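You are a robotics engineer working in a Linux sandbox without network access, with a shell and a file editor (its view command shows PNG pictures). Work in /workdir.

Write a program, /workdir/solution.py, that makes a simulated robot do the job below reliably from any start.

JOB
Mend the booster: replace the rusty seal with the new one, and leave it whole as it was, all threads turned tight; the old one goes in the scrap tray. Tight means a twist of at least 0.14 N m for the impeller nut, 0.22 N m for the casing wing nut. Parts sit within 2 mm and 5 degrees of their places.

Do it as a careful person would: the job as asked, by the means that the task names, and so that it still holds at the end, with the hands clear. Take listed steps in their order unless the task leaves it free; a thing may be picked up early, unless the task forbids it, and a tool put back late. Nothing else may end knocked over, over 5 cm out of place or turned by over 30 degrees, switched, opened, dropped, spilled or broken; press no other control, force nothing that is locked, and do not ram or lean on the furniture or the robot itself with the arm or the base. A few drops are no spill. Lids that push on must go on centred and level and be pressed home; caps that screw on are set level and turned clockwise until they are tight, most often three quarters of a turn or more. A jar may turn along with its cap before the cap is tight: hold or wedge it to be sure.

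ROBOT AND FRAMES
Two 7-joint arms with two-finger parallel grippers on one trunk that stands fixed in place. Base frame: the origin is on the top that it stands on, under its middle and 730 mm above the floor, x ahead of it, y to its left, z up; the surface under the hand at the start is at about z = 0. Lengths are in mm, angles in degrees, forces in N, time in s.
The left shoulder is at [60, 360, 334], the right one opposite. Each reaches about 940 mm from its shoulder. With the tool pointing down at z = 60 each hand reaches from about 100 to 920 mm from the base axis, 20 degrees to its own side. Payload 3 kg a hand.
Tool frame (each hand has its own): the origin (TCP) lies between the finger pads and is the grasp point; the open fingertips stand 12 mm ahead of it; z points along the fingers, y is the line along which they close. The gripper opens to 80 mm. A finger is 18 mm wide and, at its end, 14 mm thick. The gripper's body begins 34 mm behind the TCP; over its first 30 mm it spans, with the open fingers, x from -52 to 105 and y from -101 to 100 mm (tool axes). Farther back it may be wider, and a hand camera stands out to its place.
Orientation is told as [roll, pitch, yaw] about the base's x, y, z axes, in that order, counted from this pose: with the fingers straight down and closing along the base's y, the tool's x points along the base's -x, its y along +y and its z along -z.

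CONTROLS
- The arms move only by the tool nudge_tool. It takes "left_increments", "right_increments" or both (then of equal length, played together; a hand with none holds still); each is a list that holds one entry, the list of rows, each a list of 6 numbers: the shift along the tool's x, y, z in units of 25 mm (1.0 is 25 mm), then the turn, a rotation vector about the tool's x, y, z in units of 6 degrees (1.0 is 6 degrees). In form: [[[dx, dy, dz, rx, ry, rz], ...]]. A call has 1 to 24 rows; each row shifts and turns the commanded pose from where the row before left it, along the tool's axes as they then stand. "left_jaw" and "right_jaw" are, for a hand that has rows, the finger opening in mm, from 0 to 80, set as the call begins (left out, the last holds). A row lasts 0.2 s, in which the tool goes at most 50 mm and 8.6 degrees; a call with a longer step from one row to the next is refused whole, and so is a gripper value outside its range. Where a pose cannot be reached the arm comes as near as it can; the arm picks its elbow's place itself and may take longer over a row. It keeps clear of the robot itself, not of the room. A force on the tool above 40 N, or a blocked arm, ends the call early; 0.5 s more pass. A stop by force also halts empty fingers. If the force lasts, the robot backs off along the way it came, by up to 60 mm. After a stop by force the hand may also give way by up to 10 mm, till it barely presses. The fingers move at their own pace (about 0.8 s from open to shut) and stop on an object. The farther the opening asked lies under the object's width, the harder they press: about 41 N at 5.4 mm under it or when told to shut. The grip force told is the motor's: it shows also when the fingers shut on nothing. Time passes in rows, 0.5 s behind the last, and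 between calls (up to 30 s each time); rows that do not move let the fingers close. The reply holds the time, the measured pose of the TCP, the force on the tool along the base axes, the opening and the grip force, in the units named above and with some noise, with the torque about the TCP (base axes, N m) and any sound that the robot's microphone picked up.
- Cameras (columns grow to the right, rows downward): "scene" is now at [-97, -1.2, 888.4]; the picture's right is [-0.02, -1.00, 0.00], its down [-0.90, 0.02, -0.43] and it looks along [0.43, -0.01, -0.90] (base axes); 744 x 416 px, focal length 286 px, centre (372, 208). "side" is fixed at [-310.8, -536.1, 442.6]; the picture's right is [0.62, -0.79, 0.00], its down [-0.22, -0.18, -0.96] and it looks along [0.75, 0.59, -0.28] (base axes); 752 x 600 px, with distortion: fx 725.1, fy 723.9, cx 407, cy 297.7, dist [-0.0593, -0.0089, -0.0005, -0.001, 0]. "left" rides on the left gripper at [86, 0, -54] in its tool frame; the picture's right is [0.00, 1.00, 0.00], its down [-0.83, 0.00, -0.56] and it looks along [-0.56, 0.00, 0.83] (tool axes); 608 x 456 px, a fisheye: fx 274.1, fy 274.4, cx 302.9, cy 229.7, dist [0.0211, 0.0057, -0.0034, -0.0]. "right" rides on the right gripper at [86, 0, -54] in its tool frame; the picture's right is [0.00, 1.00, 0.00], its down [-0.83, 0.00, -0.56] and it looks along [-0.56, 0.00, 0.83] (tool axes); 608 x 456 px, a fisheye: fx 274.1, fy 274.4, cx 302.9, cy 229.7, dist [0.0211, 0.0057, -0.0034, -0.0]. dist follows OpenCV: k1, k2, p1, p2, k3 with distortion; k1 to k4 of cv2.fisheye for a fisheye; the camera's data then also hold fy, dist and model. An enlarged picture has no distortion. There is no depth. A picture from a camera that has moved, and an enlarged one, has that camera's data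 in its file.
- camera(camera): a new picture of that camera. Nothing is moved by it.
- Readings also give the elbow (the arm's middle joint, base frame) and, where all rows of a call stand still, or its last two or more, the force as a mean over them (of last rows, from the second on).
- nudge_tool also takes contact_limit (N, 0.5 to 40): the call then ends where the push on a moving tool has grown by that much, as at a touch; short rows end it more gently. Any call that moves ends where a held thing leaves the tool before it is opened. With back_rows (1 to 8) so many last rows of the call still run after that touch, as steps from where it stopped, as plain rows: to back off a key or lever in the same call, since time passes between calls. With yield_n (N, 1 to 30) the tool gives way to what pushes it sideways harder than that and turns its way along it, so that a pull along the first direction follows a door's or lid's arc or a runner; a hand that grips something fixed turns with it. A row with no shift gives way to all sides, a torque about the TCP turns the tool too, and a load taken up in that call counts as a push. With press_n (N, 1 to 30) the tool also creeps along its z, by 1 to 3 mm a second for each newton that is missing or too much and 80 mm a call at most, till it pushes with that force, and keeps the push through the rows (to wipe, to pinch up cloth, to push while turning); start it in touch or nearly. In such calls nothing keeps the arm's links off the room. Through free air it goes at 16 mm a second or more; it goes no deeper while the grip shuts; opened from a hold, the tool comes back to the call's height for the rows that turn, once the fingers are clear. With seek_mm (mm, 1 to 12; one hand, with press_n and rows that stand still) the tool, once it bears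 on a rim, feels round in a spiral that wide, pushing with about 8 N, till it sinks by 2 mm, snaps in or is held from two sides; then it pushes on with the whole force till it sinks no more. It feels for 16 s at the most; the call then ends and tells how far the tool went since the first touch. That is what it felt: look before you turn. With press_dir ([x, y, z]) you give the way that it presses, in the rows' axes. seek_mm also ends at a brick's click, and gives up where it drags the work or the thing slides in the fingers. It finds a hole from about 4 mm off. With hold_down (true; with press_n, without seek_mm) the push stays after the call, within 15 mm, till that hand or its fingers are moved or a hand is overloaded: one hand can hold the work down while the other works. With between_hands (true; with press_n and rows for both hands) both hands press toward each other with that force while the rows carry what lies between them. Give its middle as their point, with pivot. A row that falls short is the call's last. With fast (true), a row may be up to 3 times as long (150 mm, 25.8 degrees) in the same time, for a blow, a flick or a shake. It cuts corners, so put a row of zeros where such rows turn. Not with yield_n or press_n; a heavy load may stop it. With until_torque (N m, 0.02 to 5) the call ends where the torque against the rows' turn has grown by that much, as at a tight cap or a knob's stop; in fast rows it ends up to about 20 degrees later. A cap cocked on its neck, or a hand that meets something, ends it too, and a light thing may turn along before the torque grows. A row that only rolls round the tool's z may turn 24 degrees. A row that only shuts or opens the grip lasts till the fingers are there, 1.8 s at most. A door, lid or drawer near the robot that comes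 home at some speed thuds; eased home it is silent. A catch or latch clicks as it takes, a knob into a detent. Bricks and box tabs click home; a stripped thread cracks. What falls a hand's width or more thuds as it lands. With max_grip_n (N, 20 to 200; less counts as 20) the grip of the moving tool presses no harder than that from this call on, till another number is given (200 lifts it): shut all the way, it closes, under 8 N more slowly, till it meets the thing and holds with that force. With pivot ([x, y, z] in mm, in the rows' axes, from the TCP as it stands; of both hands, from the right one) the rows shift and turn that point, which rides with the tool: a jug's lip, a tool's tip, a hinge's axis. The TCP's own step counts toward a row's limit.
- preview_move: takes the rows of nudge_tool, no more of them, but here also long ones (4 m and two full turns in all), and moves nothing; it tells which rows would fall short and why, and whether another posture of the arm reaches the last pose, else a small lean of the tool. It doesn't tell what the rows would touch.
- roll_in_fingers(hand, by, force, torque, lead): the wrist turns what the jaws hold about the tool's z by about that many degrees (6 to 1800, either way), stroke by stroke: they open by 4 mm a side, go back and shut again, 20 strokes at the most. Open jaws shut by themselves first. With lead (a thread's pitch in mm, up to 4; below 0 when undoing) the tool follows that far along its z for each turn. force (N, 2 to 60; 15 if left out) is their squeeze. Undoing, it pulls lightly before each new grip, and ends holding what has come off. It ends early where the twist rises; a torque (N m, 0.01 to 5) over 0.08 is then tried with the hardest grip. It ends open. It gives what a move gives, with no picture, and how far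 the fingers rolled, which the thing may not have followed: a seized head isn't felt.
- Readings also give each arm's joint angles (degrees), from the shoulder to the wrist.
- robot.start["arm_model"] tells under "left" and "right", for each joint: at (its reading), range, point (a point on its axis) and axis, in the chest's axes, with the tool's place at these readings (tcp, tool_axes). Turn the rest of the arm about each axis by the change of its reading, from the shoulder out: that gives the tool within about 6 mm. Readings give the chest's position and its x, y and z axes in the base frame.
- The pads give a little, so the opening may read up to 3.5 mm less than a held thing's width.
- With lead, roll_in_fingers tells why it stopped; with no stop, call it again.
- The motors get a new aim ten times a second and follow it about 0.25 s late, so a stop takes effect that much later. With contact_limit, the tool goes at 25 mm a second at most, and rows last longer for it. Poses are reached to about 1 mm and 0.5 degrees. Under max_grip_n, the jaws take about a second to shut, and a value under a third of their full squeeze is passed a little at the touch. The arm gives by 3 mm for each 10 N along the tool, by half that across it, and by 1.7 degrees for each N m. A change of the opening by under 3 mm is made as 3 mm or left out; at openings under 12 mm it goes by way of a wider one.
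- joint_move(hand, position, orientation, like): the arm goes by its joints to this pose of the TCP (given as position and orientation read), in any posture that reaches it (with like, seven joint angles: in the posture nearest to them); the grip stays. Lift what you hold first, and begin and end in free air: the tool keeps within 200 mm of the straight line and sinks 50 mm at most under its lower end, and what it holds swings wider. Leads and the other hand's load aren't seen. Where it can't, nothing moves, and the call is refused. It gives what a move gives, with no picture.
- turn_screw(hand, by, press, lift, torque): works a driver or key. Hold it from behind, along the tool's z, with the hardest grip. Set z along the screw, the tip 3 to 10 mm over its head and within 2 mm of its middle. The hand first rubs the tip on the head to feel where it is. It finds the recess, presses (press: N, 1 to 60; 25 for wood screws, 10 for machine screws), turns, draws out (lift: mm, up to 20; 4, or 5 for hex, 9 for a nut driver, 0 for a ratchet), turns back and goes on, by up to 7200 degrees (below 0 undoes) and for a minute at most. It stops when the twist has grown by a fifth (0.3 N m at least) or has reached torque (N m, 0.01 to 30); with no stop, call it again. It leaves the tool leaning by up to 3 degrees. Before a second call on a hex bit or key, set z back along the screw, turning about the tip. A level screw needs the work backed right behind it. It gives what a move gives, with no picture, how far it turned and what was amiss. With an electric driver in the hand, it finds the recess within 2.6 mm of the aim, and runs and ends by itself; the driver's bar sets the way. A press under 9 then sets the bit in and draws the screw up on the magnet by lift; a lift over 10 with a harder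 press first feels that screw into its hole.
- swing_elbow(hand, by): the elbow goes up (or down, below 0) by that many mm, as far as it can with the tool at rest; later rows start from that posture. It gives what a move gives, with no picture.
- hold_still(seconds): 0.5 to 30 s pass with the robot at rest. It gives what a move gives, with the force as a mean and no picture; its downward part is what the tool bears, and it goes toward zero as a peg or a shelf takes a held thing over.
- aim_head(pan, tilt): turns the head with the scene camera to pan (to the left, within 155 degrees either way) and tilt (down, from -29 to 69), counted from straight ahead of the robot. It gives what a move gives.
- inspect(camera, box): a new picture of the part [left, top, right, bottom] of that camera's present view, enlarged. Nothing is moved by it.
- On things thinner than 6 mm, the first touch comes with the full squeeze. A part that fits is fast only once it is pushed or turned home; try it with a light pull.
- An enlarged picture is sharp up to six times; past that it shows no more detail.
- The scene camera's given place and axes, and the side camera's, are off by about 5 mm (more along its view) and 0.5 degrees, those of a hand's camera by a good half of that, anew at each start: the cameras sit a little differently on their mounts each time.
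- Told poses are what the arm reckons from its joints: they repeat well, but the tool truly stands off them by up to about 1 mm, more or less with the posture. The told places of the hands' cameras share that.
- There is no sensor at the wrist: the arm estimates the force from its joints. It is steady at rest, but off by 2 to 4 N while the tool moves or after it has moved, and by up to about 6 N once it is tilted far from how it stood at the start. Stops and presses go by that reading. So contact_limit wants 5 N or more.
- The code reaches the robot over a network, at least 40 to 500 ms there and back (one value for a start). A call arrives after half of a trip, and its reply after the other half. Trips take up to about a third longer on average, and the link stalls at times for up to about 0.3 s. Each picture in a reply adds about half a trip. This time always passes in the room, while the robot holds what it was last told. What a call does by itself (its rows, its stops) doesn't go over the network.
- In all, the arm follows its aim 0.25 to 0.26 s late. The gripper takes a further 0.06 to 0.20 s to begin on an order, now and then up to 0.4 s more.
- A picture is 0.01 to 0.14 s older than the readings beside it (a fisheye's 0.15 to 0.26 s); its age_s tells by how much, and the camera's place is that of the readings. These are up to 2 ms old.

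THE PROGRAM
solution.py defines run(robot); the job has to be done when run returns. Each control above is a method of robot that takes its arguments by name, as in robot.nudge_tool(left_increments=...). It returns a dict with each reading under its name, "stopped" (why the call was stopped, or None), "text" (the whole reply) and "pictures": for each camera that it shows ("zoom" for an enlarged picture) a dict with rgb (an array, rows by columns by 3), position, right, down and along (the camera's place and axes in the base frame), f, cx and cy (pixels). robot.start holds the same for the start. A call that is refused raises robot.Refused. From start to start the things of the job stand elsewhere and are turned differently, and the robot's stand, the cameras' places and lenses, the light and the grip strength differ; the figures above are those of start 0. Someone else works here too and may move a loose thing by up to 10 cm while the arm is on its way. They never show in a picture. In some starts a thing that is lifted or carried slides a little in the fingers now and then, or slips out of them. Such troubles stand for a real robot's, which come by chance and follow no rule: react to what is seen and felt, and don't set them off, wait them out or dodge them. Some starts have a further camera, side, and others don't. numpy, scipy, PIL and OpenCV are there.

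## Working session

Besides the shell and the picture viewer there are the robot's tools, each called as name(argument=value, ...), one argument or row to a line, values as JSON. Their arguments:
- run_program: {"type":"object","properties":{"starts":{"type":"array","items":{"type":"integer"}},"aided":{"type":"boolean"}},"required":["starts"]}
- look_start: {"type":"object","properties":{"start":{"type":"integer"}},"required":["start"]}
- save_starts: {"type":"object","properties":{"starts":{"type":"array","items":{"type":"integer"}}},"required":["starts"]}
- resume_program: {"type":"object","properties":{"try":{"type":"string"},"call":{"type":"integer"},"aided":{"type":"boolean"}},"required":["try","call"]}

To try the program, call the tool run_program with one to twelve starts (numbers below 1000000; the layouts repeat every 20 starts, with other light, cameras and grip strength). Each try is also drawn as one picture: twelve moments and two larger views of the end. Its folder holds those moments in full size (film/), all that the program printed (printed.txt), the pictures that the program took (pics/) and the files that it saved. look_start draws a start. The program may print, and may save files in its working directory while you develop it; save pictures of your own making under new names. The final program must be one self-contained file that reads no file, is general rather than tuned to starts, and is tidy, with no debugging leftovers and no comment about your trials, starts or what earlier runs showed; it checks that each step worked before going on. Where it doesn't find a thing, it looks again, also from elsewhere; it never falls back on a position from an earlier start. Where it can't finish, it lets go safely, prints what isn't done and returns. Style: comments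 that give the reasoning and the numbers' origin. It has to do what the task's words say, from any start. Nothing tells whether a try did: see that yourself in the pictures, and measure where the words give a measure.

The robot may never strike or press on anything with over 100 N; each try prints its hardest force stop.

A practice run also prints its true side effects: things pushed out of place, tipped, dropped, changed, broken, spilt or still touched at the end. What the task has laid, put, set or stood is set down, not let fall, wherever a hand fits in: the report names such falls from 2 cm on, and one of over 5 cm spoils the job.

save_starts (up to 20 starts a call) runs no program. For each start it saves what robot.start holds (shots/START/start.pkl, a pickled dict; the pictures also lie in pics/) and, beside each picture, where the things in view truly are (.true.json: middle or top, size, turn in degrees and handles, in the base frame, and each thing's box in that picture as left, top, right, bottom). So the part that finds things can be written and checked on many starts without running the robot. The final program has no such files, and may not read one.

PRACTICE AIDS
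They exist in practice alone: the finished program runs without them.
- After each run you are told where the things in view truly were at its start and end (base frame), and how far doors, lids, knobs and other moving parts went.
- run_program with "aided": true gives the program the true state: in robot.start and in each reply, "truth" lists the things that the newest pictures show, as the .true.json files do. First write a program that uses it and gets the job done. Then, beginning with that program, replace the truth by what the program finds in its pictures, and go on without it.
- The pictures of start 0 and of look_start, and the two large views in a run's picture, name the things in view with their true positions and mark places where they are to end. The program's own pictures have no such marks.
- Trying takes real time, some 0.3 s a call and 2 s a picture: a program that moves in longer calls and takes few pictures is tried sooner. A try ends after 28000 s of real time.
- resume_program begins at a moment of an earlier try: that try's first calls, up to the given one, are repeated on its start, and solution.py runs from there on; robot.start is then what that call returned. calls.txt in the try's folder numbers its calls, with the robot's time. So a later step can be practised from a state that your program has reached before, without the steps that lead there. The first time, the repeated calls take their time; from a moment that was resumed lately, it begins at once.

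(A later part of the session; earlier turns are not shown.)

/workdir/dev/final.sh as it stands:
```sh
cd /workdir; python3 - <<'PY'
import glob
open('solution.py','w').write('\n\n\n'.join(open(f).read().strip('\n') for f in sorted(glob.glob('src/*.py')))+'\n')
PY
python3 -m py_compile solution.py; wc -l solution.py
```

```bash
cd /workdir && bash dev/final.sh; python3 dev/lint.py; cmp solution.py dev/bak/solution_v14.py && echo same; wc -l solution.py; ls runs | tail -5
```

```text
1956 solution.py
same
1956 solution.py
074_start516
074_start517
075_start515
076_start515
077_start495
```

```bash
cd /workdir && cat src/80_job.py
```

```text
# ------------------------------------------------------------------ the job

PUSH = 28.0  # a push fit takes up to 25 N; the robot stops at 40
GIVE = 0.3  # mm that the arm yields along the tool for each N
LOWEST = 102.0  # for the TCP over the shaft: below it the camera's bracket meets a stud
TRAY_FLOOR = 4.0
TURNS = 5.5  # that a nut runs freely; both threads have about six
DOUBT = 0.35  # N m: the twist's reading scatters by 0.07, and this is five times that
SHUT = (4, 0, 0)  # a twirl's wait for the fingers: 0.8 s


class Job(Hand):
    """The work on the pump."""

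    def __init__(self, robot):
        super().__init__(robot)
        self.idle = [0.0]  # what the twist reads while a nut runs freely; its zero is off by up to 0.3

    # -- getting to know the bench

    def survey(self, pan):
        """The head camera shows roughly where everything is. False if the pump or the leaflet is in doubt."""
        bench = self.bench
        self.robot.aim_head(pan=pan, tilt=64)  # then the whole bench is in view
        head = View(self.robot.camera(camera='scene')['pictures']['scene'])
        head.learn_wood()
        scores, places = zip(spot_pump(head), spot_leaflet(head), spot_tray(head), spot_seal(head))
        bench.pump, bench.leaflet, bench.tray, NEW_SEAL.where = places
        bench.walls = spot_walls(head)
        return min(scores[:2]) > SPOTTED

    def measure_pump(self):
        """Views all round the pump give its place and the hand camera's mounting error together."""
        bench, views = self.bench, []
        self.arm.go(pose(bench.pump, 400, 45), pose(bench.pump, 260, 90), rest=1)  # in over the leaflet
        self.camera.learn_wood()
        view = self.camera.look(bench.pump[:3] + [0, 0, STUD_TOP], 100)
        starts = [upright(bench.pump, 0, yaw) for yaw in range(-12, 13, 3)]
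        rough = search(view, closed_pump(), starts, grid(35, 1), 1.0)[1]
        # Turning the hand shows the camera's error across its view, shifting it the error along it.
        for shift, z, yaw in (((0, 0), 178, 90), ((0, 0), 178, 0), ((0, 0), 178, 180),
                              ((0, 55), 190, 90), ((-45, -15), 215, 90), ((45, -15), 215, 90)):
            if not self.arm.go(pose(rough[:2] + shift, z, yaw), rest=1):
                raise Trouble(f'the arm was stopped over the pump ({self.arm.stop})')
            views.append(self.camera.look(rough[:3] + [0, 0, STUD_TOP], 85))
        error, pump, shares = calibrate(views, closed_pump(), rough)
        if np.median(shares) < SEEN:
            return False
        for where in (bench.leaflet, bench.tray, NEW_SEAL.where):  # the head camera's error shifts all alike
            where[:2] += pump[:2] - bench.pump[:2]
        self.camera.error, bench.pump = error, pump
        for part in STACK + [OLD_SEAL]:
            part.where = bench.seat(part)
        return True

    def find_pump(self):
        """Both arms get out of the head camera's view; the left one stays there."""
        left = Arm(self.robot, 'left')
        left.go(pose(left.aim, max(left.aim[2], 400), 0), pose((430, 380), 650, 0))
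        for pan in (0, 20, -20):
            self.arm.go(pose(self.arm.aim, max(self.arm.aim[2], 400), 0), pose((470, -400), 480, 0), jaw=80)
            if self.survey(pan) and self.measure_pump():
                return
        raise Trouble("the pump isn't to be seen")

    def share_bench(self, seal):
        """Plan where the parts will stand, so that the hand keeps its room at the new seal and the tray.

        The casing takes most room, so it gets the first place that leaves some for all the others.
        """
        self.find(seal)
        stripped = self.bench.cloud(*PARTS)
        seal.pickup = self.choose_grip(seal, stripped)
        OLD_SEAL.home = self.choose_tray_pose(OLD_SEAL, stripped)
        leans = {part: 0.0 for part in STACK[::-1] if part is not CASING}
        if seal.pickup is not None and seal.pickup[4]:
            leans = {seal: seal.pickup[4], **leans}
        for rooms in ([ROOMY], [ROOMY, MARGIN]):
            for CASING.home in self.homes(CASING, rooms=rooms):
                if self.house(leans, rooms):
                    return
        raise Trouble('there is no room on the bench for the parts')

    def house(self, leans, rooms):
        """Give each of these parts a home that allows its lean, or else none of them."""
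        for part, lean in leans.items():
            part.home = next(self.homes(part, lean, rooms=rooms), None)
            if part.home is None:
                for other in leans:
                    other.home = None
                return False
        return True

    def work_yaw(self, part):
        """The studs must pass beside the hand's body; with the casing, the camera must see both lugs."""
        return self.bench.pump[3] + (0 if part is CASING else 90)

    def on_pump(self, part):
        """Look whether a part is on its shaft or stud, and note its height and yaw there.

        One that has slipped may lie askew and stand in the hand's way, so the first look is from afar.
        """
        seat, close = self.bench.seat(part), max(SHAFT_TOP, part.seat + part.height) + 32
        for z in [TRAVEL] * part.fallen + [close]:
            above = pose(seat, z, self.work_yaw(part))
            if gap(self.arm.aim, seat) < 3 and self.arm.aim[2] > z - 8:
                self.follow([[above]], step=20, jaw=part.jaw)
            else:
                self.travel(above, jaw=part.jaw)
            view = self.camera.look(seat[:3] + [0, 0, part.height], part.radius + 22)
            lifts = np.outer(np.arange(-2, STUD_TOP - part.seat, 0.5), [0, 0, 1])
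            where, share = fit(view, part, seat, lifts, 0.5, 180 if part.pitch else 0)
            if share < 0.45:  # less than on the bench, as the shaft hides some of it
                return False
        # The picture tells heights to about a millimetre; the finer check is by touch.
        part.where = upright(seat, where[2] if where[2] > part.seat + 2.5 else part.seat, where[3])
        part.fallen = False
        return True

    def is_seated(self, part):
        return self.on_pump(part) and part.where[2] == part.seat

    # -- nuts

    def grip_nut(self, nut, offset):
        """Grip a nut on its thread, with the wrist about `offset` degrees from the middle of its range."""
        yaw = self.arm.middle_yaw(nut.where) + offset
        target = pose(nut.where, nut.where[2] + nut.grip, yaw + wrap(nut.where[3] - yaw, nut.period))
        self.arm.go(backed(target, 30))
        if not self.grasp(nut, target):
            raise Mishap(f"the {nut.name} couldn't be gripped")

    def stroke(self, nut, turn, **options):
        """Shut the fingers and turn, following the thread."""
        wait = [SHUT] if self.arm.opening > nut.width + 4 else []
        return self.arm.twirl(*wait, (math.ceil(abs(turn) / ROLL), turn, nut.pitch * turn / 360), (1, 0, 0),
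                              jaw=0, **options)

    def regrip(self, nut, foot, turn):
        """Open, and roll the hand back round a nut whose foot is at that height."""
        arm = self.arm
        target = pose(self.bench.seat(nut), max(foot, nut.seat) + nut.grip, arm.aim[3])
        lift = 5 if nut.side else 0  # for the fingers' shanks to pass over the casing's inlet
        shift = arm.rows([target + [0, 0, lift, 0, 0]])
        arm.aim, arm.aim_axes = target + [0, 0, lift, 0, 0], tool_axes(target[3])
        if not arm.twirl((3, 0, 0), (math.ceil(abs(turn) / ROLL), turn, 0), (2, 0, -lift),
                         jaw=nut.jaw, lead_in=shift):
            self.release(upright(target, foot))
            raise Mishap(f'the fingers were stopped at the {nut.name}')
        arm.trim(0.6)

    def is_fast(self):
        """A light pull. The arm gives some 3 mm for 10 N, so on a threaded nut the hand stays behind."""
        before = self.arm.position[2]
        self.arm.twirl((2, 0, 3.5), (1, 0, 0))
        return self.arm.position[2] - before < 2.2

    def unscrew(self, nut):
        """Half a turn brings wings and flats back as they stood, so that is the length of a stroke."""
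        foot, end = nut.where[2], self.arm.middle_yaw(nut.where) + 90
        loose = nut.seat + 3.8 * nut.pitch  # from here on it may be off its thread
        self.grip_nut(nut, -30)
        if foot > loose and not self.is_fast():
            return
        for _ in range(24):
            turn = end - self.arm.aim[3]
            self.stroke(nut, turn)
            foot += 0.85 * nut.pitch * turn / 360  # the nut lags in the fingers
            if foot > loose and not self.is_fast():
                return
            self.regrip(nut, foot, -180)
        self.release(self.bench.seat(nut))
        raise Trouble(f"the {nut.name} doesn't come off")

    def start_thread(self, nut):
        """Set the held nut on its thread and turn it till it takes. Returns how far it has turned."""
        arm = self.arm
        turn = arm.middle_yaw(self.bench.seat(nut)) - 90 - arm.aim[3]
        for _ in range(3):
            self.lower(nut.seat + 3 * nut.pitch, 6)
            self.stroke(nut, turn)
            if self.is_fast():
                return -turn
            arm.twirl((math.ceil(-turn / ROLL), -turn, 0))
        raise Mishap(f"the {nut.name} doesn't take its thread")

    def is_tight(self, nut):
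        """The twist is felt beyond doubt, or it forces the fingers apart.

        The weakest grip is 25 N. On flats 11 long, less the pads' give, that takes 0.2 N m.
        """
        arm = self.arm
        return arm.twist - np.median(self.idle[-10:]) > nut.tight + DOUBT or arm.opening > nut.width + 1.2

    def drive(self, nut, turn, step):
        """Turn the held nut down by up to `turn` degrees, `step` at a time, and let go. True if it got tight.

        The robot's own torque stop is set off by a fast stroke's noise, so it serves only as a guard.
        """
        arm, foot, tight = self.arm, self.carried()[2], False
        end = arm.middle_yaw(self.bench.seat(nut)) - 90
        while turn > 2 and not tight:
            if arm.aim[3] < end + 2:
                self.regrip(nut, foot, 180)
            before = arm.aim[3]
            if self.stroke(nut, -min(step, turn, before - end), until_torque=0.7) and step > 90:
                self.idle.append(arm.twist)
            gone = max(before - arm.aim[3], 2)  # so that a blocked hand doesn't try for ever
            turn, foot, tight = turn - gone, foot - nut.pitch * gone / 360, self.is_tight(nut)
        self.release(self.bench.seat(nut))
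        return tight

    def run_down(self, nut):
        """Screw the held nut on, till just short of its seat."""
        self.drive(nut, 360 * TURNS - self.start_thread(nut), 180)
        if not self.is_seated(nut):
            raise Mishap(f'the {nut.name} binds before it is down')

    def tighten(self, *nuts):
        """Turn the nuts tight in turn, round after round; one wing nut alone would tilt the casing.

        A nut that has stopped a brisk turn still yields to a slow one with a fresh, square grip. Flats
        slip sooner than wings, so a hex nut gets more rounds; they bring it to about 0.3 N m.
        """
        for step, nut in itertools.product([8] + [1.5] * (4 if HEX_NUT in nuts else 1), nuts):
            if not self.is_seated(nut):
                raise Mishap(f"the {nut.name} isn't to be seen on its seat")
            self.grip_nut(nut, 40)
            if not self.drive(nut, 3 * 360, step):  # one that looks seated may still be 2.5 mm up
                raise Trouble(f"the {nut.name} doesn't get tight")

    # -- taking apart

    def take_off(self, part):
        """Take a part that `on_pump` has just seen off its shaft or stud."""
        if part.pitch:
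            self.unscrew(part)
            return
        if not self.grasp(part, pose(part.where, part.where[2] + part.grip, self.arm.aim[3])):
            raise Mishap(f"the {part.name} couldn't be gripped")
        if not self.move(self.arm.raised(STUD_TOP + 3 - self.carried()[2]), step=4):
            self.release(self.carried())
            raise Mishap(f"the {part.name} doesn't come off")

    def remove(self, part):
        """Get a part off the pump and standing on the bench."""
        self.reserve(part)
        if self.on_pump(part):
            self.take_off(part)
            self.park()
            return
        if not self.suits(part, self.stand(part), self.bench.cloud(part, homes=True)):
            self.reserve(part)
            self.take(part)
            self.park()

    def tray_poses(self, part):
        """Poses for setting a part on the tray's floor; close to the shoulder the hand has to lean."""
        tray = self.bench.tray
        for lean in (0, 12, 20, 28):
            dip = part.radius * math.sin(math.radians(lean))  # of its rim, from which it rocks upright
            for shift in sorted(grid(30, 10), key=np.linalg.norm):
                spot = tray[:3] + spin(tray[3]) @ shift + [0, 0, TRAY_FLOOR + dip]
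                for yaw in self.yaws(spot, tray[3]):
                    yield backed(pose(spot, spot[2], yaw, lean), part.grip)

    def choose_tray_pose(self, part, cloud):
        target = self.choose(self.tray_poses(part), hand_boxes(part.jaw, part), cloud, 4)
        if target is None:
            raise Trouble('the hand has no room at the scrap tray')
        return target

    def is_in_tray(self, part):
        self.find_tray()
        where = self.sight(part, upright(self.bench.tray, TRAY_FLOOR), 42, 0)
        part.fallen = where is None
        part.where = part.where if part.fallen else where
        return not part.fallen

    def put_in_tray(self, part):
        self.find_tray()
        self.set_down(self.choose_tray_pose(part, self.bench.cloud()))
        if not self.is_in_tray(part):
            raise Mishap(f"the {part.name} isn't to be seen in the tray")

    def scrap(self, part):
        """Get a part off the pump and standing in the tray."""
        if self.on_pump(part):
            self.take_off(part)
        else:
            self.take(part)
        self.put_in_tray(part)

    def check_scrap(self, part):
        """Someone may have moved the part since."""
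        if not self.is_in_tray(part):
            self.take(part)
            self.put_in_tray(part)

    # -- putting together

    def present(self, part):
        """Fetch a part and hold it squarely, 3 over the studs' tips."""
        over = upright(self.bench.seat(part), STUD_TOP + 3, self.bench.pump[3])
        self.take(part)
        yaw = self.work_yaw(part)
        if part is CASING:  # it has to face as it did
            yaw = self.yaws(over, over[3] - self.hold[3], 360)[0]
        elif part.pitch:  # for a long first stroke
            yaw = self.arm.middle_yaw(over) + 140
        elif part is IMPELLER:  # its nut drags it back about that far as it gets tight
            yaw += 17
        self.travel(self.bring(over + [0, 0, 5, 0, 0, 0], yaw))
        if self.has_slid():
            raise Mishap(f'the {part.name} has slid in the fingers')
        self.arm.settle(self.bring(over, yaw))

    def lower(self, depth, force):
        """Slide the held part down to that height of its foot. Returns how far short it stops."""
        self.move(self.arm.raised(depth - self.carried()[2] - GIVE * force), step=1.5, contact_limit=force)
        return self.carried()[2] - depth

    def press_home(self, part, force):
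        """Push on a part's top with the fingertips. Returns how far over its seat it then stands."""
        arm = self.arm
        above = pose(self.bench.seat(part), *arm.aim[2:4])
        arm.go(above, rest=2, jaw=16)  # the shaft is 12 thick
        touch = part.seat + part.height + FINGERTIP
        arm.go(pose(above, touch - GIVE * force, above[3]), step=0.8, rest=2, contact_limit=force + 2)
        short = arm.position[2] - touch
        arm.go(above, step=10)
        arm.rebase()
        return short

    def push_on(self, part):
        """Slide the held part down its shaft or studs, and press it home if it is a tight fit."""
        depth = max(part.seat, LOWEST + GIVE * PUSH - part.grip)
        if self.lower(depth, 7) > 1 and self.carried()[2] < SHAFT_TOP - 3:  # else it stands on the tip
            self.lower(depth, PUSH)
        short = self.carried()[2] - part.seat
        if short > part.guided:
            raise Mishap(f"the {part.name} doesn't go on")
        self.release(self.carried())
        for force in (PUSH, PUSH + 4, PUSH + 8):
            if short > 0.9:
                short = self.press_home(part, force)
        if short > 1.5 or not self.is_seated(part):  # of the 2 mm allowed, 0.5 is left to the measurement
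            raise Mishap(f"the {part.name} doesn't go home")

    def install(self, part):
        if (part.fallen or not on_bench(part.where)) and self.on_pump(part):  # left there by a mishap
            self.remove(part)
        self.present(part)
        if part.pitch:
            self.run_down(part)
        else:
            self.push_on(part)
        part.home = part.pickup = None

    # -- the whole

    def empty_hand(self):
        if self.held:
            self.move(self.arm.raised(max(STUD_TOP + 3 - self.carried()[2], 0)), step=4)
            self.park()

    def persist(self, step, *parts):
        """Do a step; after a mishap set down what is in the hand and begin it again."""
        for _ in range(5):
            try:
                self.empty_hand()
                step(*parts)
                return
            except Mishap as mishap:
                print(f'Trying again: {mishap}.')
        raise Trouble('the same step went wrong five times')

    def plan(self):
        """The steps, as (words, method, its parts)."""
        def each(words, step, *parts):
            return [(f'{words} the {part.name}', step, part) for part in parts]

        return [('find the pump', self.find_pump), ('find the scrap tray', self.find_tray),
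                ('find the new seal', self.share_bench, NEW_SEAL),
                *each('take off', self.remove, *STACK),
                ('scrap the rusty seal', self.scrap, OLD_SEAL),
                *each('put on', self.install, NEW_SEAL, SPACER, IMPELLER, HEX_NUT),
                ('tighten the impeller nut', self.tighten, HEX_NUT),
                *each('put on', self.install, CASING, RIGHT_NUT, LEFT_NUT),
                ('tighten the wing nuts', self.tighten, LEFT_NUT, RIGHT_NUT),
                ('check the scrap tray', self.check_scrap, OLD_SEAL)]

    def withdraw(self):
        """Set down whatever is still held, and lift the hand clear."""
        arm = self.arm
        try:
            self.empty_hand()
        except (Trouble, self.robot.Refused) as trouble:
            print(f'Not set aside: {trouble}.')
        if self.held:  # then on whatever lies under it
            arm.go(arm.raised(-self.carried()[2] - 3), step=3, contact_limit=8)
            self.release(self.carried())
        arm.go(aloft(arm.aim), pose(aloft(arm.aim), max(arm.aim[2], 330), arm.aim[3]))

    def mend(self):
        steps = self.plan()
        try:
            while steps:
                self.persist(*steps[0][1:])
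                steps.pop(0)
        except (Trouble, self.robot.Refused) as trouble:
            print(f'Stopped: {trouble}.')
        finally:
            self.withdraw()
            undone = ', '.join(step[0] for step in steps)
            print(f'Not done: {undone}.' if steps else 'The booster is mended.')


def run(robot):
    Job(robot).mend()
```

```bash
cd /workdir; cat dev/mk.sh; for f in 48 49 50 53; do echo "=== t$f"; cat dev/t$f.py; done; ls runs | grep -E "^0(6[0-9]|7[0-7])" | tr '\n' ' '
```

```text
#!/bin/bash
# mk.sh test.py [state.pkl ...]   (the state whose aim is nearest to the resumed pose is used)
cd /workdir
T=$1; shift
{ cat src/*.py dev/devtools.py dev/spyjob.py
if [ -n "$1" ]; then python3 - "$@" <<'PY'
import sys,pickle,base64,zlib,numpy as np
S=[]
for f in sys.argv[1:]:
    s=pickle.load(open(f,'rb'))
    s['lens']=dict(s['lens']); s['lens']['rgb']=np.zeros(np.shape(s['lens']['rgb'])[:2]+(3,),np.uint8); S.append(s)
print('STATE = %r'%base64.b64encode(zlib.compress(pickle.dumps(S))).decode())
PY
fi
cat $T; } > solution.py; python3 -m py_compile solution.py && python3 -m pyflakes solution.py 2>/dev/null | head
=== t48
def run(robot):
    job = load_job(robot); nut = HEX_NUT; arm = job.arm
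    def true_yaw():
        return [[t['yaw'] for t in SPY.truth.get(n, [])] for n in ('impeller nut', 'closed pump impeller')]
    def steps(jaw, sign, n=8):
        row = []
        for i in range(n):
            arm.twirl((1, sign * 1.5, 0), (3, 0, 0), jaw=jaw); row.append((arm.twist, arm.opening))
        return np.array(row)
    for sign in SIGNS:
        job.is_seated(nut); t = true_yaw()
        job.grip_nut(nut, 0); a = steps(0, sign); arm.jaws(30); b = steps(30, sign); job.release(job.bench.seat(nut))
        print(sign, t, 'held %.2f open %.2f diff %.2f' % (a[:, 0].mean(), b[:, 0].mean(), a[:, 0].mean() - b[:, 0].mean()), a[:, 0], 'op', a[-1, 1])
SIGNS = [1] * 7
=== t49
def run(robot):
    job = load_job(robot); part = IMPELLER; arm = job.arm
    def true_yaw():
        return [(n[-8:], [(t['yaw'], t['foot_top_z'][0]) for t in SPY.seen.get(n, []) if t['centre'][2] > 80]) for n in ('impeller nut', 'closed pump impeller', 'white seal spacer', 'new seal', 'rusty seal')]
    def steps(jaw, sign, n=6):
        row = []
        for i in range(n):
            arm.twirl((1, sign * 2, 0), (2, 0, 0), jaw=jaw); row.append((arm.twist, arm.opening))
        return np.array(row)
    for sign in (-1, 1):
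        job.on_pump(HEX_NUT); t = true_yaw()
        part.where = job.bench.seat(part); arm.jaws(part.jaw)
        ok = job.grasp(part, pose(part.where, part.where[2] + part.grip, arm.aim[3]))
        a = steps(0, sign); job.release(job.bench.seat(part))
        print(ok, sign, t, a.T)
    job.on_pump(HEX_NUT); print(true_yaw())
    arm.jaws(part.jaw); job.grasp(part, pose(part.where, part.where[2] + part.grip, arm.aim[3]))
    z0 = arm.position[2]; row = []
    for i in range(8):
        arm.twirl((1, 0, 0.7), (2, 0, 0)); row.append((arm.position[2] - z0, arm.force[2]))
    print(np.round(np.array(row).T, 1))
    arm.twirl((4, 0, -5.6), (2, 0, 0)); job.release(job.bench.seat(part))
=== t50
def run(robot):
    job = load_job(robot); arm = job.arm
    def yaw(nut):
        job.robot.camera(camera='right'); t = true_where(nut, job.bench.seat(nut))
        if t is None or gap(t, job.bench.seat(nut)) > 10:
            job.robot.camera(camera='scene'); t = true_where(nut, job.bench.seat(nut))
        return 999 if t is None or gap(t, job.bench.seat(nut)) > 10 else t[3]
    def steps(nut, turn, n, limit):
        row = []
        for i in range(n):
            arm.twirl((1, turn, 0), (2, 0, 0), jaw=0); tw = arm.twist
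            row.append('%.0f/%.0f:%.2f' % (arm.measured()[3] - y0, yaw(nut), tw))
            if abs(tw) > limit: break
        print(nut.name, turn, ' '.join(row))
    for nut, plan in PLANS:
        job.is_seated(nut); job.grip_nut(nut, 0); y0 = arm.measured()[3]
        for p in plan: steps(nut, *p)
        job.release(job.bench.seat(nut))
PLANS = [(RIGHT_NUT, [(-9, 16, 2.2)]), (RIGHT_NUT, [(-6, 24, 2.2)]), (RIGHT_NUT, [(-5, 24, 2.6), (5, 24, 3)])]
=== t53
def run(robot):
    global SPY, JOB
    rep = robot.camera(camera='right')
    SPY = Spy(robot)
    SPY.start = dict(robot.start, arm_model={'right': {'point': [[60, -360, 0]]}, 'left': {'point': [[60, 360, 0]]}}, pictures=rep['pictures'])
    JOB = job = Job(SPY); arm = job.arm
    job.find_pump()
    def yaw(nut):
        job.robot.camera(camera='right'); t = true_where(nut, job.bench.seat(nut))
        return 999 if t is None or gap(t, job.bench.seat(nut)) > 10 else t[3]
    def steps(nut, turn, n, limit):
        row = []
        for i in range(n):
            arm.twirl((1, turn, 0), (1, 0, 0), jaw=0); tw = arm.twist
            row.append('%.0f:%.2f' % (yaw(nut), tw))
            if abs(tw) > limit: break
        c = SPY.truth['blue booster casing'][0]
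        print(nut.name[0], turn, ' '.join(row), c['centre'], c['tilt'], c['foot_top_z'])
    for nut, offset, plan in PLANS:
        job.is_seated(nut); job.grip_nut(nut, offset)
        for p in plan: steps(nut, *p)
        job.release(job.bench.seat(nut))
PLANS = [(RIGHT_NUT, 40, [(-20, 6, 1.3)]), (RIGHT_NUT, 40, [(-12, 9, 1.3)]), (RIGHT_NUT, 60, [(-5, 30, 1.6), (4, 30, 2)])]
060_start480 060_start481 060_start482 060_start483 060_start484 060_start485 060_start486 060_start487 060_start489 060_start490 060_start492 060_start493 061_start487 062_start489 063_start487 064_start489 065_start489 066_start489 067_start489 068_start489 069_start489 070_start489 071_start489 072_start489 073_start494 073_start495 073_start496 073_start497 073_start498 073_start499 073_start500 073_start501 073_start502 073_start503 073_start504 073_start507 074_start505 074_start506 074_start508 074_start509 074_start510 074_start511 074_start512 074_start513 074_start514 074_start515 074_start516 074_start517 075_start515 076_start515 077_start495 
```

```bash
cd /workdir && for r in runs/06[5-8]_*; do echo "=== $r"; cut -c1-200 $r/printed.txt | head -70; done
```

```text
=== runs/065_start489
[[-90.0], [-90.0]] seen -0.0 held 0.12 open -0.14 diff 0.26 [0.15 0.2  0.06 0.08 0.08 0.13 0.11 0.11] [-0.17 -0.17 -0.24 -0.17 -0.11 -0.12 -0.07 -0.07] op 18.4
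[[-100.0], [-90.0]] seen -0.0 held 0.46 open 0.01 diff 0.45 [0.36 0.56 0.55 0.52 0.52 0.37 0.33 0.46] [ 0.09  0.01  0.02  0.03  0.    0.05 -0.01 -0.12] op 19.6
[[-103.0], [-91.0]] seen -0.0 held 0.20 open -0.01 diff 0.21 [0.29 0.2  0.11 0.22 0.16 0.24 0.15 0.2 ] [-0.09 -0.07 -0.01 -0.01 -0.02  0.04  0.05  0.  ] op 19.8
[[-104.0], [-91.0]] seen -0.0 held 0.25 open -0.12 diff 0.37 [0.33 0.4  0.27 0.28 0.13 0.27 0.22 0.07] [-0.22 -0.16 -0.16 -0.16 -0.05 -0.05 -0.1  -0.08] op 19.9
[[-105.0], [-91.0]] seen -0.0 held 0.25 open 0.04 diff 0.21 [0.28 0.27 0.27 0.3  0.34 0.08 0.26 0.19] [-0.01  0.01  0.02  0.05  0.05  0.11  0.07  0.02] op 19.9
[[-107.0], [-91.0]] seen -0.0 held 0.29 open -0.03 diff 0.33 [0.22 0.37 0.48 0.31 0.2  0.33 0.18 0.25] [-0.15 -0.17 -0.13 -0.02  0.05  0.03  0.03  0.09] op 19.8
[[-108.0], [-91.0]] seen -0.0 held 0.20 open -0.16 diff 0.36 [0.29 0.34 0.27 0.32 0.14 0.07 0.01 0.12] [-0.26 -0.22 -0.15 -0.14 -0.15 -0.13 -0.14 -0.12] op 19.8
=== runs/066_start489
1 [[-90.0], [-90.0]] held -0.01 open -0.13 diff 0.11 [ 0.   -0.08 -0.07 -0.03  0.08  0.08 -0.08 -0.01] op 18.4
1 [[-78.0], [-90.0]] held 0.02 open -0.03 diff 0.05 [ 0.11  0.    0.06  0.02  0.   -0.03 -0.02  0.  ] op 18.4
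1 [[-66.0], [-89.0]] held -0.01 open 0.07 diff -0.08 [-0.09  0.01  0.   -0.03 -0.05 -0.01 -0.01  0.07] op 18.4
1 [[-54.0], [-89.0]] held -0.05 open -0.02 diff -0.03 [-0.07 -0.11 -0.05 -0.07 -0.04 -0.07  0.    0.01] op 18.4
1 [[-43.0], [-89.0]] held 0.01 open 0.08 diff -0.08 [-0.1  -0.06  0.    0.06  0.05  0.    0.03  0.07] op 18.4
1 [[-31.0], [-89.0]] held 0.07 open -0.01 diff 0.08 [0.05 0.02 0.17 0.05 0.   0.02 0.1  0.15] op 18.4
1 [[-19.0], [-89.0]] held -0.03 open -0.09 diff 0.06 [ 0.01 -0.08 -0.03 -0.02 -0.03 -0.04 -0.05  0.02] op 18.4
=== runs/067_start489
1 [[96.0], [-89.0]] held -0.23 open -0.02 diff -0.22 [-0.2  -0.18 -0.3  -0.23 -0.26 -0.21 -0.32 -0.16] op 18.6
1 [[106.0], [-81.0]] held -0.17 open -0.02 diff -0.15 [-0.17 -0.21 -0.32 -0.22 -0.12 -0.09 -0.11 -0.08] op 18.4
1 [[118.0], [-76.0]] held 0.02 open -0.03 diff 0.05 [-0.04  0.02  0.01  0.05 -0.04  0.04  0.09  0.02] op 18.4
1 [[130.0], [-75.0]] held 0.03 open -0.08 diff 0.12 [ 0.    0.    0.08  0.1   0.05  0.1   0.   -0.06] op 18.4
1 [[142.0], [-75.0]] held -0.06 open -0.10 diff 0.03 [-0.04  0.   -0.12 -0.04 -0.07 -0.08 -0.07 -0.08] op 18.4
1 [[154.0], [-75.0]] held 0.00 open 0.04 diff -0.04 [ 0.04  0.07  0.03 -0.01 -0.01 -0.11 -0.01  0.02] op 18.4
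1 [[166.0], [-75.0]] held -0.12 open -0.03 diff -0.09 [-0.16 -0.11 -0.18 -0.14 -0.14 -0.1  -0.06 -0.08] op 18.4
=== runs/068_start489
True -1 [('ller nut', [(-90.0, 119.0)]), ('impeller', [(-90.0, 107.0)]), ('l spacer', []), ('new seal', []), ('sty seal', [])] [[ 0.05  0.06 -0.03  0.17  0.14  0.08]
 [57.4  57.4  57.4  57.4  57.4  57.4 ]]
True 1 [('ller nut', [(-90.0, 119.0)]), ('impeller', [(-102.0, 107.0)]), ('l spacer', []), ('new seal', []), ('sty seal', [])] [[-0.04 -0.08 -0.06 -0.1  -0.2  -0.2 ]
 [57.1  57.1  57.1  57.1  57.1  57.1 ]]
[('ller nut', [(-89.0, 119.0)]), ('impeller', [(-90.0, 107.0)]), ('l spacer', []), ('new seal', []), ('sty seal', [])]
[[  0.    0.    0.    0.    0.    0.    0.    0. ]
 [  1.3  -1.7  -5.2  -8.6  -8.7 -12.  -14.9 -14.9]]
```

```bash
cd /workdir && ls runs/060_start489 | head -40; grep STEP runs/060_start489/printed.txt; cat dev/t51.py; sed -n 1,200p dev/spyjob.py; for r in runs/071_* runs/072_*; do echo "=== $r"; cut -c1-220 $r/printed.txt | tail -30; done
```

```text
calls.txt
film
film.png
log.txt
pics
pics.json
printed.txt
solution.py
state_check_scrap_rusty_seal.pkl
state_install_casing.pkl
state_install_impeller.pkl
state_install_impeller_nut.pkl
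state_install_left_wing_nut.pkl
state_install_new_seal.pkl
state_install_right_wing_nut.pkl
state_install_spacer.pkl
state_remove_casing.pkl
state_remove_impeller.pkl
state_remove_impeller_nut.pkl
state_remove_left_wing_nut.pkl
state_remove_right_wing_nut.pkl
state_remove_spacer.pkl
state_scrap_rusty_seal.pkl
state_share_bench_new_seal.pkl
state_tighten_left_wing_nut.pkl
state_tighten_right_wing_nut.pkl
def run(robot):
    job = load_job(robot); nut = HEX_NUT; arm = job.arm
    def true_yaw():
        return [[t['yaw'] for t in SPY.truth.get(n, [])] for n in ('impeller nut', 'closed pump impeller', 'casing wing nut')]
    _drive, _tight, R = job.drive, job.is_tight, []
    def is_tight(nut):
        R.append((arm.twist - np.median(job.idle[-10:]), arm.opening)); return _tight(nut)
    def drive(nut, turn, step):
        R.clear(); t = true_yaw(); r = _drive(nut, turn, step); a = np.array(R)
        print(nut.name, t, 'steps', len(R), r, 'twist', np.round(a[-7:, 0], 2), 'op', a[-3:, 1]); return r
    job.drive, job.is_tight = drive, is_tight
    plan = job.plan(); k = [s[0] for s in plan].index('put on the impeller')
    for s in plan[k:]: job.persist(*s[1:])


# dev: log every fit against the truth, and fall back on the truth
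TN = {'left wing nut': 'casing wing nut', 'right wing nut': 'casing wing nut', 'casing': 'blue booster casing', 'impeller nut': 'impeller nut',
      'impeller': 'closed pump impeller', 'spacer': 'white seal spacer', 'rusty seal': 'rusty seal', 'new seal': 'new seal'}
SPY = None; CAP = 1e9
def true_where(part, near, seen=True):
    ts = (SPY.seen if seen else SPY.truth).get(TN[part.name], [])
    if not ts: return None
    t = min(ts, key=lambda t: gap(t['centre'], near))
    yaw = t["yaw"] + (0 if "wing" in part.name else 90)
    c = np.array(t['centre'], float)
    if part.name == 'casing': c += spin(yaw) @ [11.3, 0, 0]
    return np.array([c[0], c[1], t['foot_top_z'][0], yaw, t.get('tilt', 0), 0])
def note_fit(kind, part, where, share, guess):
    t = true_where(part, guess)
    SPY.pics[-1].update(kind=kind, part=part.name, where=list(map(float, where)), guess=list(map(float, guess)), share=share, true=None if t is None else t.tolist(), error=list(map(float, JOB.camera.error)), wood=None if JOB.camera.wood is None else list(map(float, JOB.camera.wood)))
    json.dump(SPY.pics, open('pics.json', 'w'))
    log('FIT', kind, part.name, where, 'share %.2f' % share, 'guess', np.round(where - guess, 1), 'true', t)
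    return t
_fit = fit
def fit(view, part, guess, shifts, step, turn):
    where, share = _fit(view, part, guess, shifts, step, turn)
    note_fit('pump' if shifts[:, 2].any() else 'fit%d' % round(np.abs(shifts).max()), part, where, share, guess)
    return where, share
_persist = Job.persist
def persist(self, step, *parts):
    for part in parts: log('STEP', step.__name__, part.name, SPY.n); save_state(self, 'state_%s_%s.pkl' % (step.__name__, part.name.replace(' ', '_')))
    self.step_n = SPY.n
    return _persist(self, step, *parts)
Job.persist = persist
def print(*a):
    builtins.print(*a); log('PRINT', *a)
_slide = Hand.has_slid
def has_slid(self):
    r = _slide(self)
    note_fit('held', self.held, self.carried(), float(r), self.carried()); log('SLIDE', r)
    return r
Hand.has_slid = has_slid
_is_bare = Hand.is_bare
def is_bare(self, spot, radius):
    r = _is_bare(self, spot, radius); SPY.pics[-1].update(kind='bare', where=list(map(float, spot)), radius=radius); json.dump(SPY.pics, open('pics.json', 'w')); log('BARE', spot, r); return r
Hand.is_bare = is_bare
_share = Job.share_bench
def share_bench(self, seal):
    _share(self, seal); log('HOMES', *[(p.name, p.home) for p in PARTS], seal.pickup)
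Job.share_bench = share_bench
_ff = fit_fallen
def fit_fallen(views, part, guess, reach):
    if SPY.n > getattr(JOB, 'step_n', 0) + CAP: raise Trouble('DEV CAP')
    where, share = _ff(views, part, guess, reach)
    note_fit('fallen', part, where, share, upright(guess, guess[2]))
    log('FALLEN middle', where[:3] + attitude(where)[:, 2] * part.height / 2, 'tilt', float(np.hypot(*where[4:])))
    return where, share
_ch = Hand.choose_rescue
def choose_rescue(self, part):
    save_state(self, 'state_hold_%d.pkl' % SPY.n)
    r = _ch(self, part); log('HOLD', part.name, *r); builtins.print('salvage', part.name, 'tilt %.0f lean %.0f' % (np.hypot(*part.where[4:]), r[0][4]), r[3], SPY.n); return r
Hand.choose_rescue = choose_rescue
def dev_job(robot):
    global SPY, JOB
    SPY = Spy(robot); JOB = Job(SPY); return JOB
def save_state(job, name='state.pkl'):
    pickle.dump(dict(error=job.camera.error, wood=job.camera.wood, lens=dict(job.camera.lens, rgb=np.zeros(np.shape(job.camera.lens['rgb'])[:2] + (0,), np.uint8)), mount=job.camera.mount, offset=job.camera.offset, pump=job.bench.pump, tray=job.bench.tray, leaflet=job.bench.leaflet, walls=job.bench.walls,
                     parts=[(p.where, p.home) for p in PARTS], lost=[p.fallen for p in PARTS], pickup=NEW_SEAL.pickup, aim=job.arm.aim, n=SPY.n, held=PARTS.index(job.held) if job.held else None, hold=job.hold), open(name, 'wb'))
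def load_job(robot):
    global SPY, JOB
    import base64, zlib
    s = min(pickle.loads(zlib.decompress(base64.b64decode(STATE))), key=lambda s: np.linalg.norm(s['aim'][:3] - robot.start['right_position']))
    SPY = Spy(robot)
    SPY.start = dict(robot.start, arm_model={'right': {'point': [[60, -360, 0]]}, 'left': {'point': [[60, 360, 0]]}}, pictures={'right': s['lens']})
    JOB = job = Job(SPY)
    c = job.camera; c.error, c.wood, c.mount, c.offset = s['error'], s['wood'], s['mount'], s['offset']
    b = job.bench; b.pump, b.tray, b.leaflet = s['pump'], s['tray'], s['leaflet']; b.walls = s.get('walls', s['pump'][:2] + [438, 600])
    for p, (w, h) in zip(PARTS, s['parts']): p.where, p.home = w, h
    NEW_SEAL.pickup = s.get('pickup')
    for p, l in zip(PARTS, s.get('lost', [])): p.fallen = l
    if s.get('held') is not None: job.held, job.hold = PARTS[s['held']], s['hold']
    for k, v in s.get('more', {}).items(): setattr(job, k, v)
    job.arm.aim = s['aim'].copy(); job.arm.rebase()
    return job
=== runs/071_start489
impeller nut [[99.0], [-66.0], [171.0, -171.0]] calls 22 False
impeller nut [[-81.0], [-66.0], [171.0, -171.0]] calls 36 True
impeller nut [[97.0], [-70.0], [171.0, -171.0]] calls 4 True
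impeller nut [[95.0], [-71.0], [171.0, -171.0]] calls 4 True
impeller nut [[94.0], [-73.0], [171.0, -171.0]] calls 4 True
impeller nut [[92.0], [-74.0], [171.0, -171.0]] calls 4 True
impeller nut [[90.0], [-76.0], [171.0, -171.0]] calls 4 True
1 [[89.0], [-77.0], [171.0, -171.0]] held -0.01 [-0.13 -0.14 -0.12  0.02  0.07 -0.02] op 18.4
-1 [[93.0], [-73.0], [171.0, -171.0]] held 0.21 [0.14 0.12 0.22 0.23 0.23 0.15] op 18.4
1 [[90.0], [-76.0], [171.0, -171.0]] held -0.01 [-0.02 -0.14  0.    0.02  0.   -0.08] op 18.4
-1 [[95.0], [-72.0], [171.0, -171.0]] held -0.03 [ 0.02 -0.07 -0.08 -0.05  0.01  0.02] op 18.6
right wing nut [[91.0], [-76.0], [171.0, 65.0]] calls 22 False
left wing nut [[91.0], [-76.0], [54.0, -106.0]] calls 22 False
left wing nut [[91.0], [-76.0], [-123.0, -106.0]] calls 53 True
right wing nut [[91.0], [-76.0], [-28.0, -106.0]] calls 46 True
left wing nut [[91.0], [-76.0], [-28.0, 38.0]] calls 9 True
right wing nut [[91.0], [-76.0], [-29.0, 38.0]] calls 10 True
=== runs/072_start489
impeller nut [[99.0], [-66.0], [171.0, -171.0]] steps 10 False twist [ 0.   -0.12 -0.09 -0.06 -0.07 -0.01 -0.03] op [18.4 18.4 18.4]
impeller nut [[-81.0], [-66.0], [171.0, -171.0]] steps 24 True twist [ 0.11 -0.01 -0.01  0.02  0.26  0.18  0.21] op [18.4 18.6 19.6]
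impeller nut [[98.0], [-68.0], [171.0, -171.0]] steps 3 True twist [0.42 0.47 0.5 ] op [18.4 18.4 18.4]
impeller nut [[95.0], [-71.0], [171.0, -171.0]] steps 13 True twist [0.25 0.25 0.33 0.32 0.3  0.26 0.25] op [19.3 19.5 19.6]
impeller nut [[86.0], [-79.0], [171.0, -171.0]] steps 10 True twist [0.43 0.49 0.36 0.46 0.4  0.36 0.37] op [19.3 19.5 19.6]
impeller nut [[79.0], [-85.0], [171.0, -171.0]] steps 8 True twist [0.38 0.4  0.39 0.4  0.41 0.41 0.5 ] op [19.1 19.3 19.5]
right wing nut [[76.0], [-88.0], [171.0, 64.0]] steps 10 False twist [ 0.09  0.28  0.16 -0.01  0.09 -0.    0.02] op [15.1 15.1 15. ]
left wing nut [[76.0], [-88.0], [53.0, -116.0]] steps 10 False twist [-0.01 -0.04  0.11  0.01 -0.02 -0.12  0.02] op [14.7 14.7 14.8]
left wing nut [[76.0], [-88.0], [-122.0, -116.0]] steps 36 True twist [0.04 0.08 0.24 0.08 0.26 0.36 0.6 ] op [14.8 15.  15.1]
right wing nut [[76.0], [-88.0], [-17.0, -114.0]] steps 32 True twist [0.26 0.36 0.28 0.36 0.38 0.52 0.66] op [15.1 15.1 15.3]
left wing nut [[76.0], [-88.0], [-17.0, 33.0]] steps 24 True twist [-0.02 -0.05  0.02  0.06  0.24  0.4   0.8 ] op [15.  15.1 15.4]
right wing nut [[76.0], [-88.0], [-18.0, 33.0]] steps 26 True twist [0.26 0.34 0.34 0.46 0.5  0.54 0.59] op [15.4 15.4 15.4]
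```

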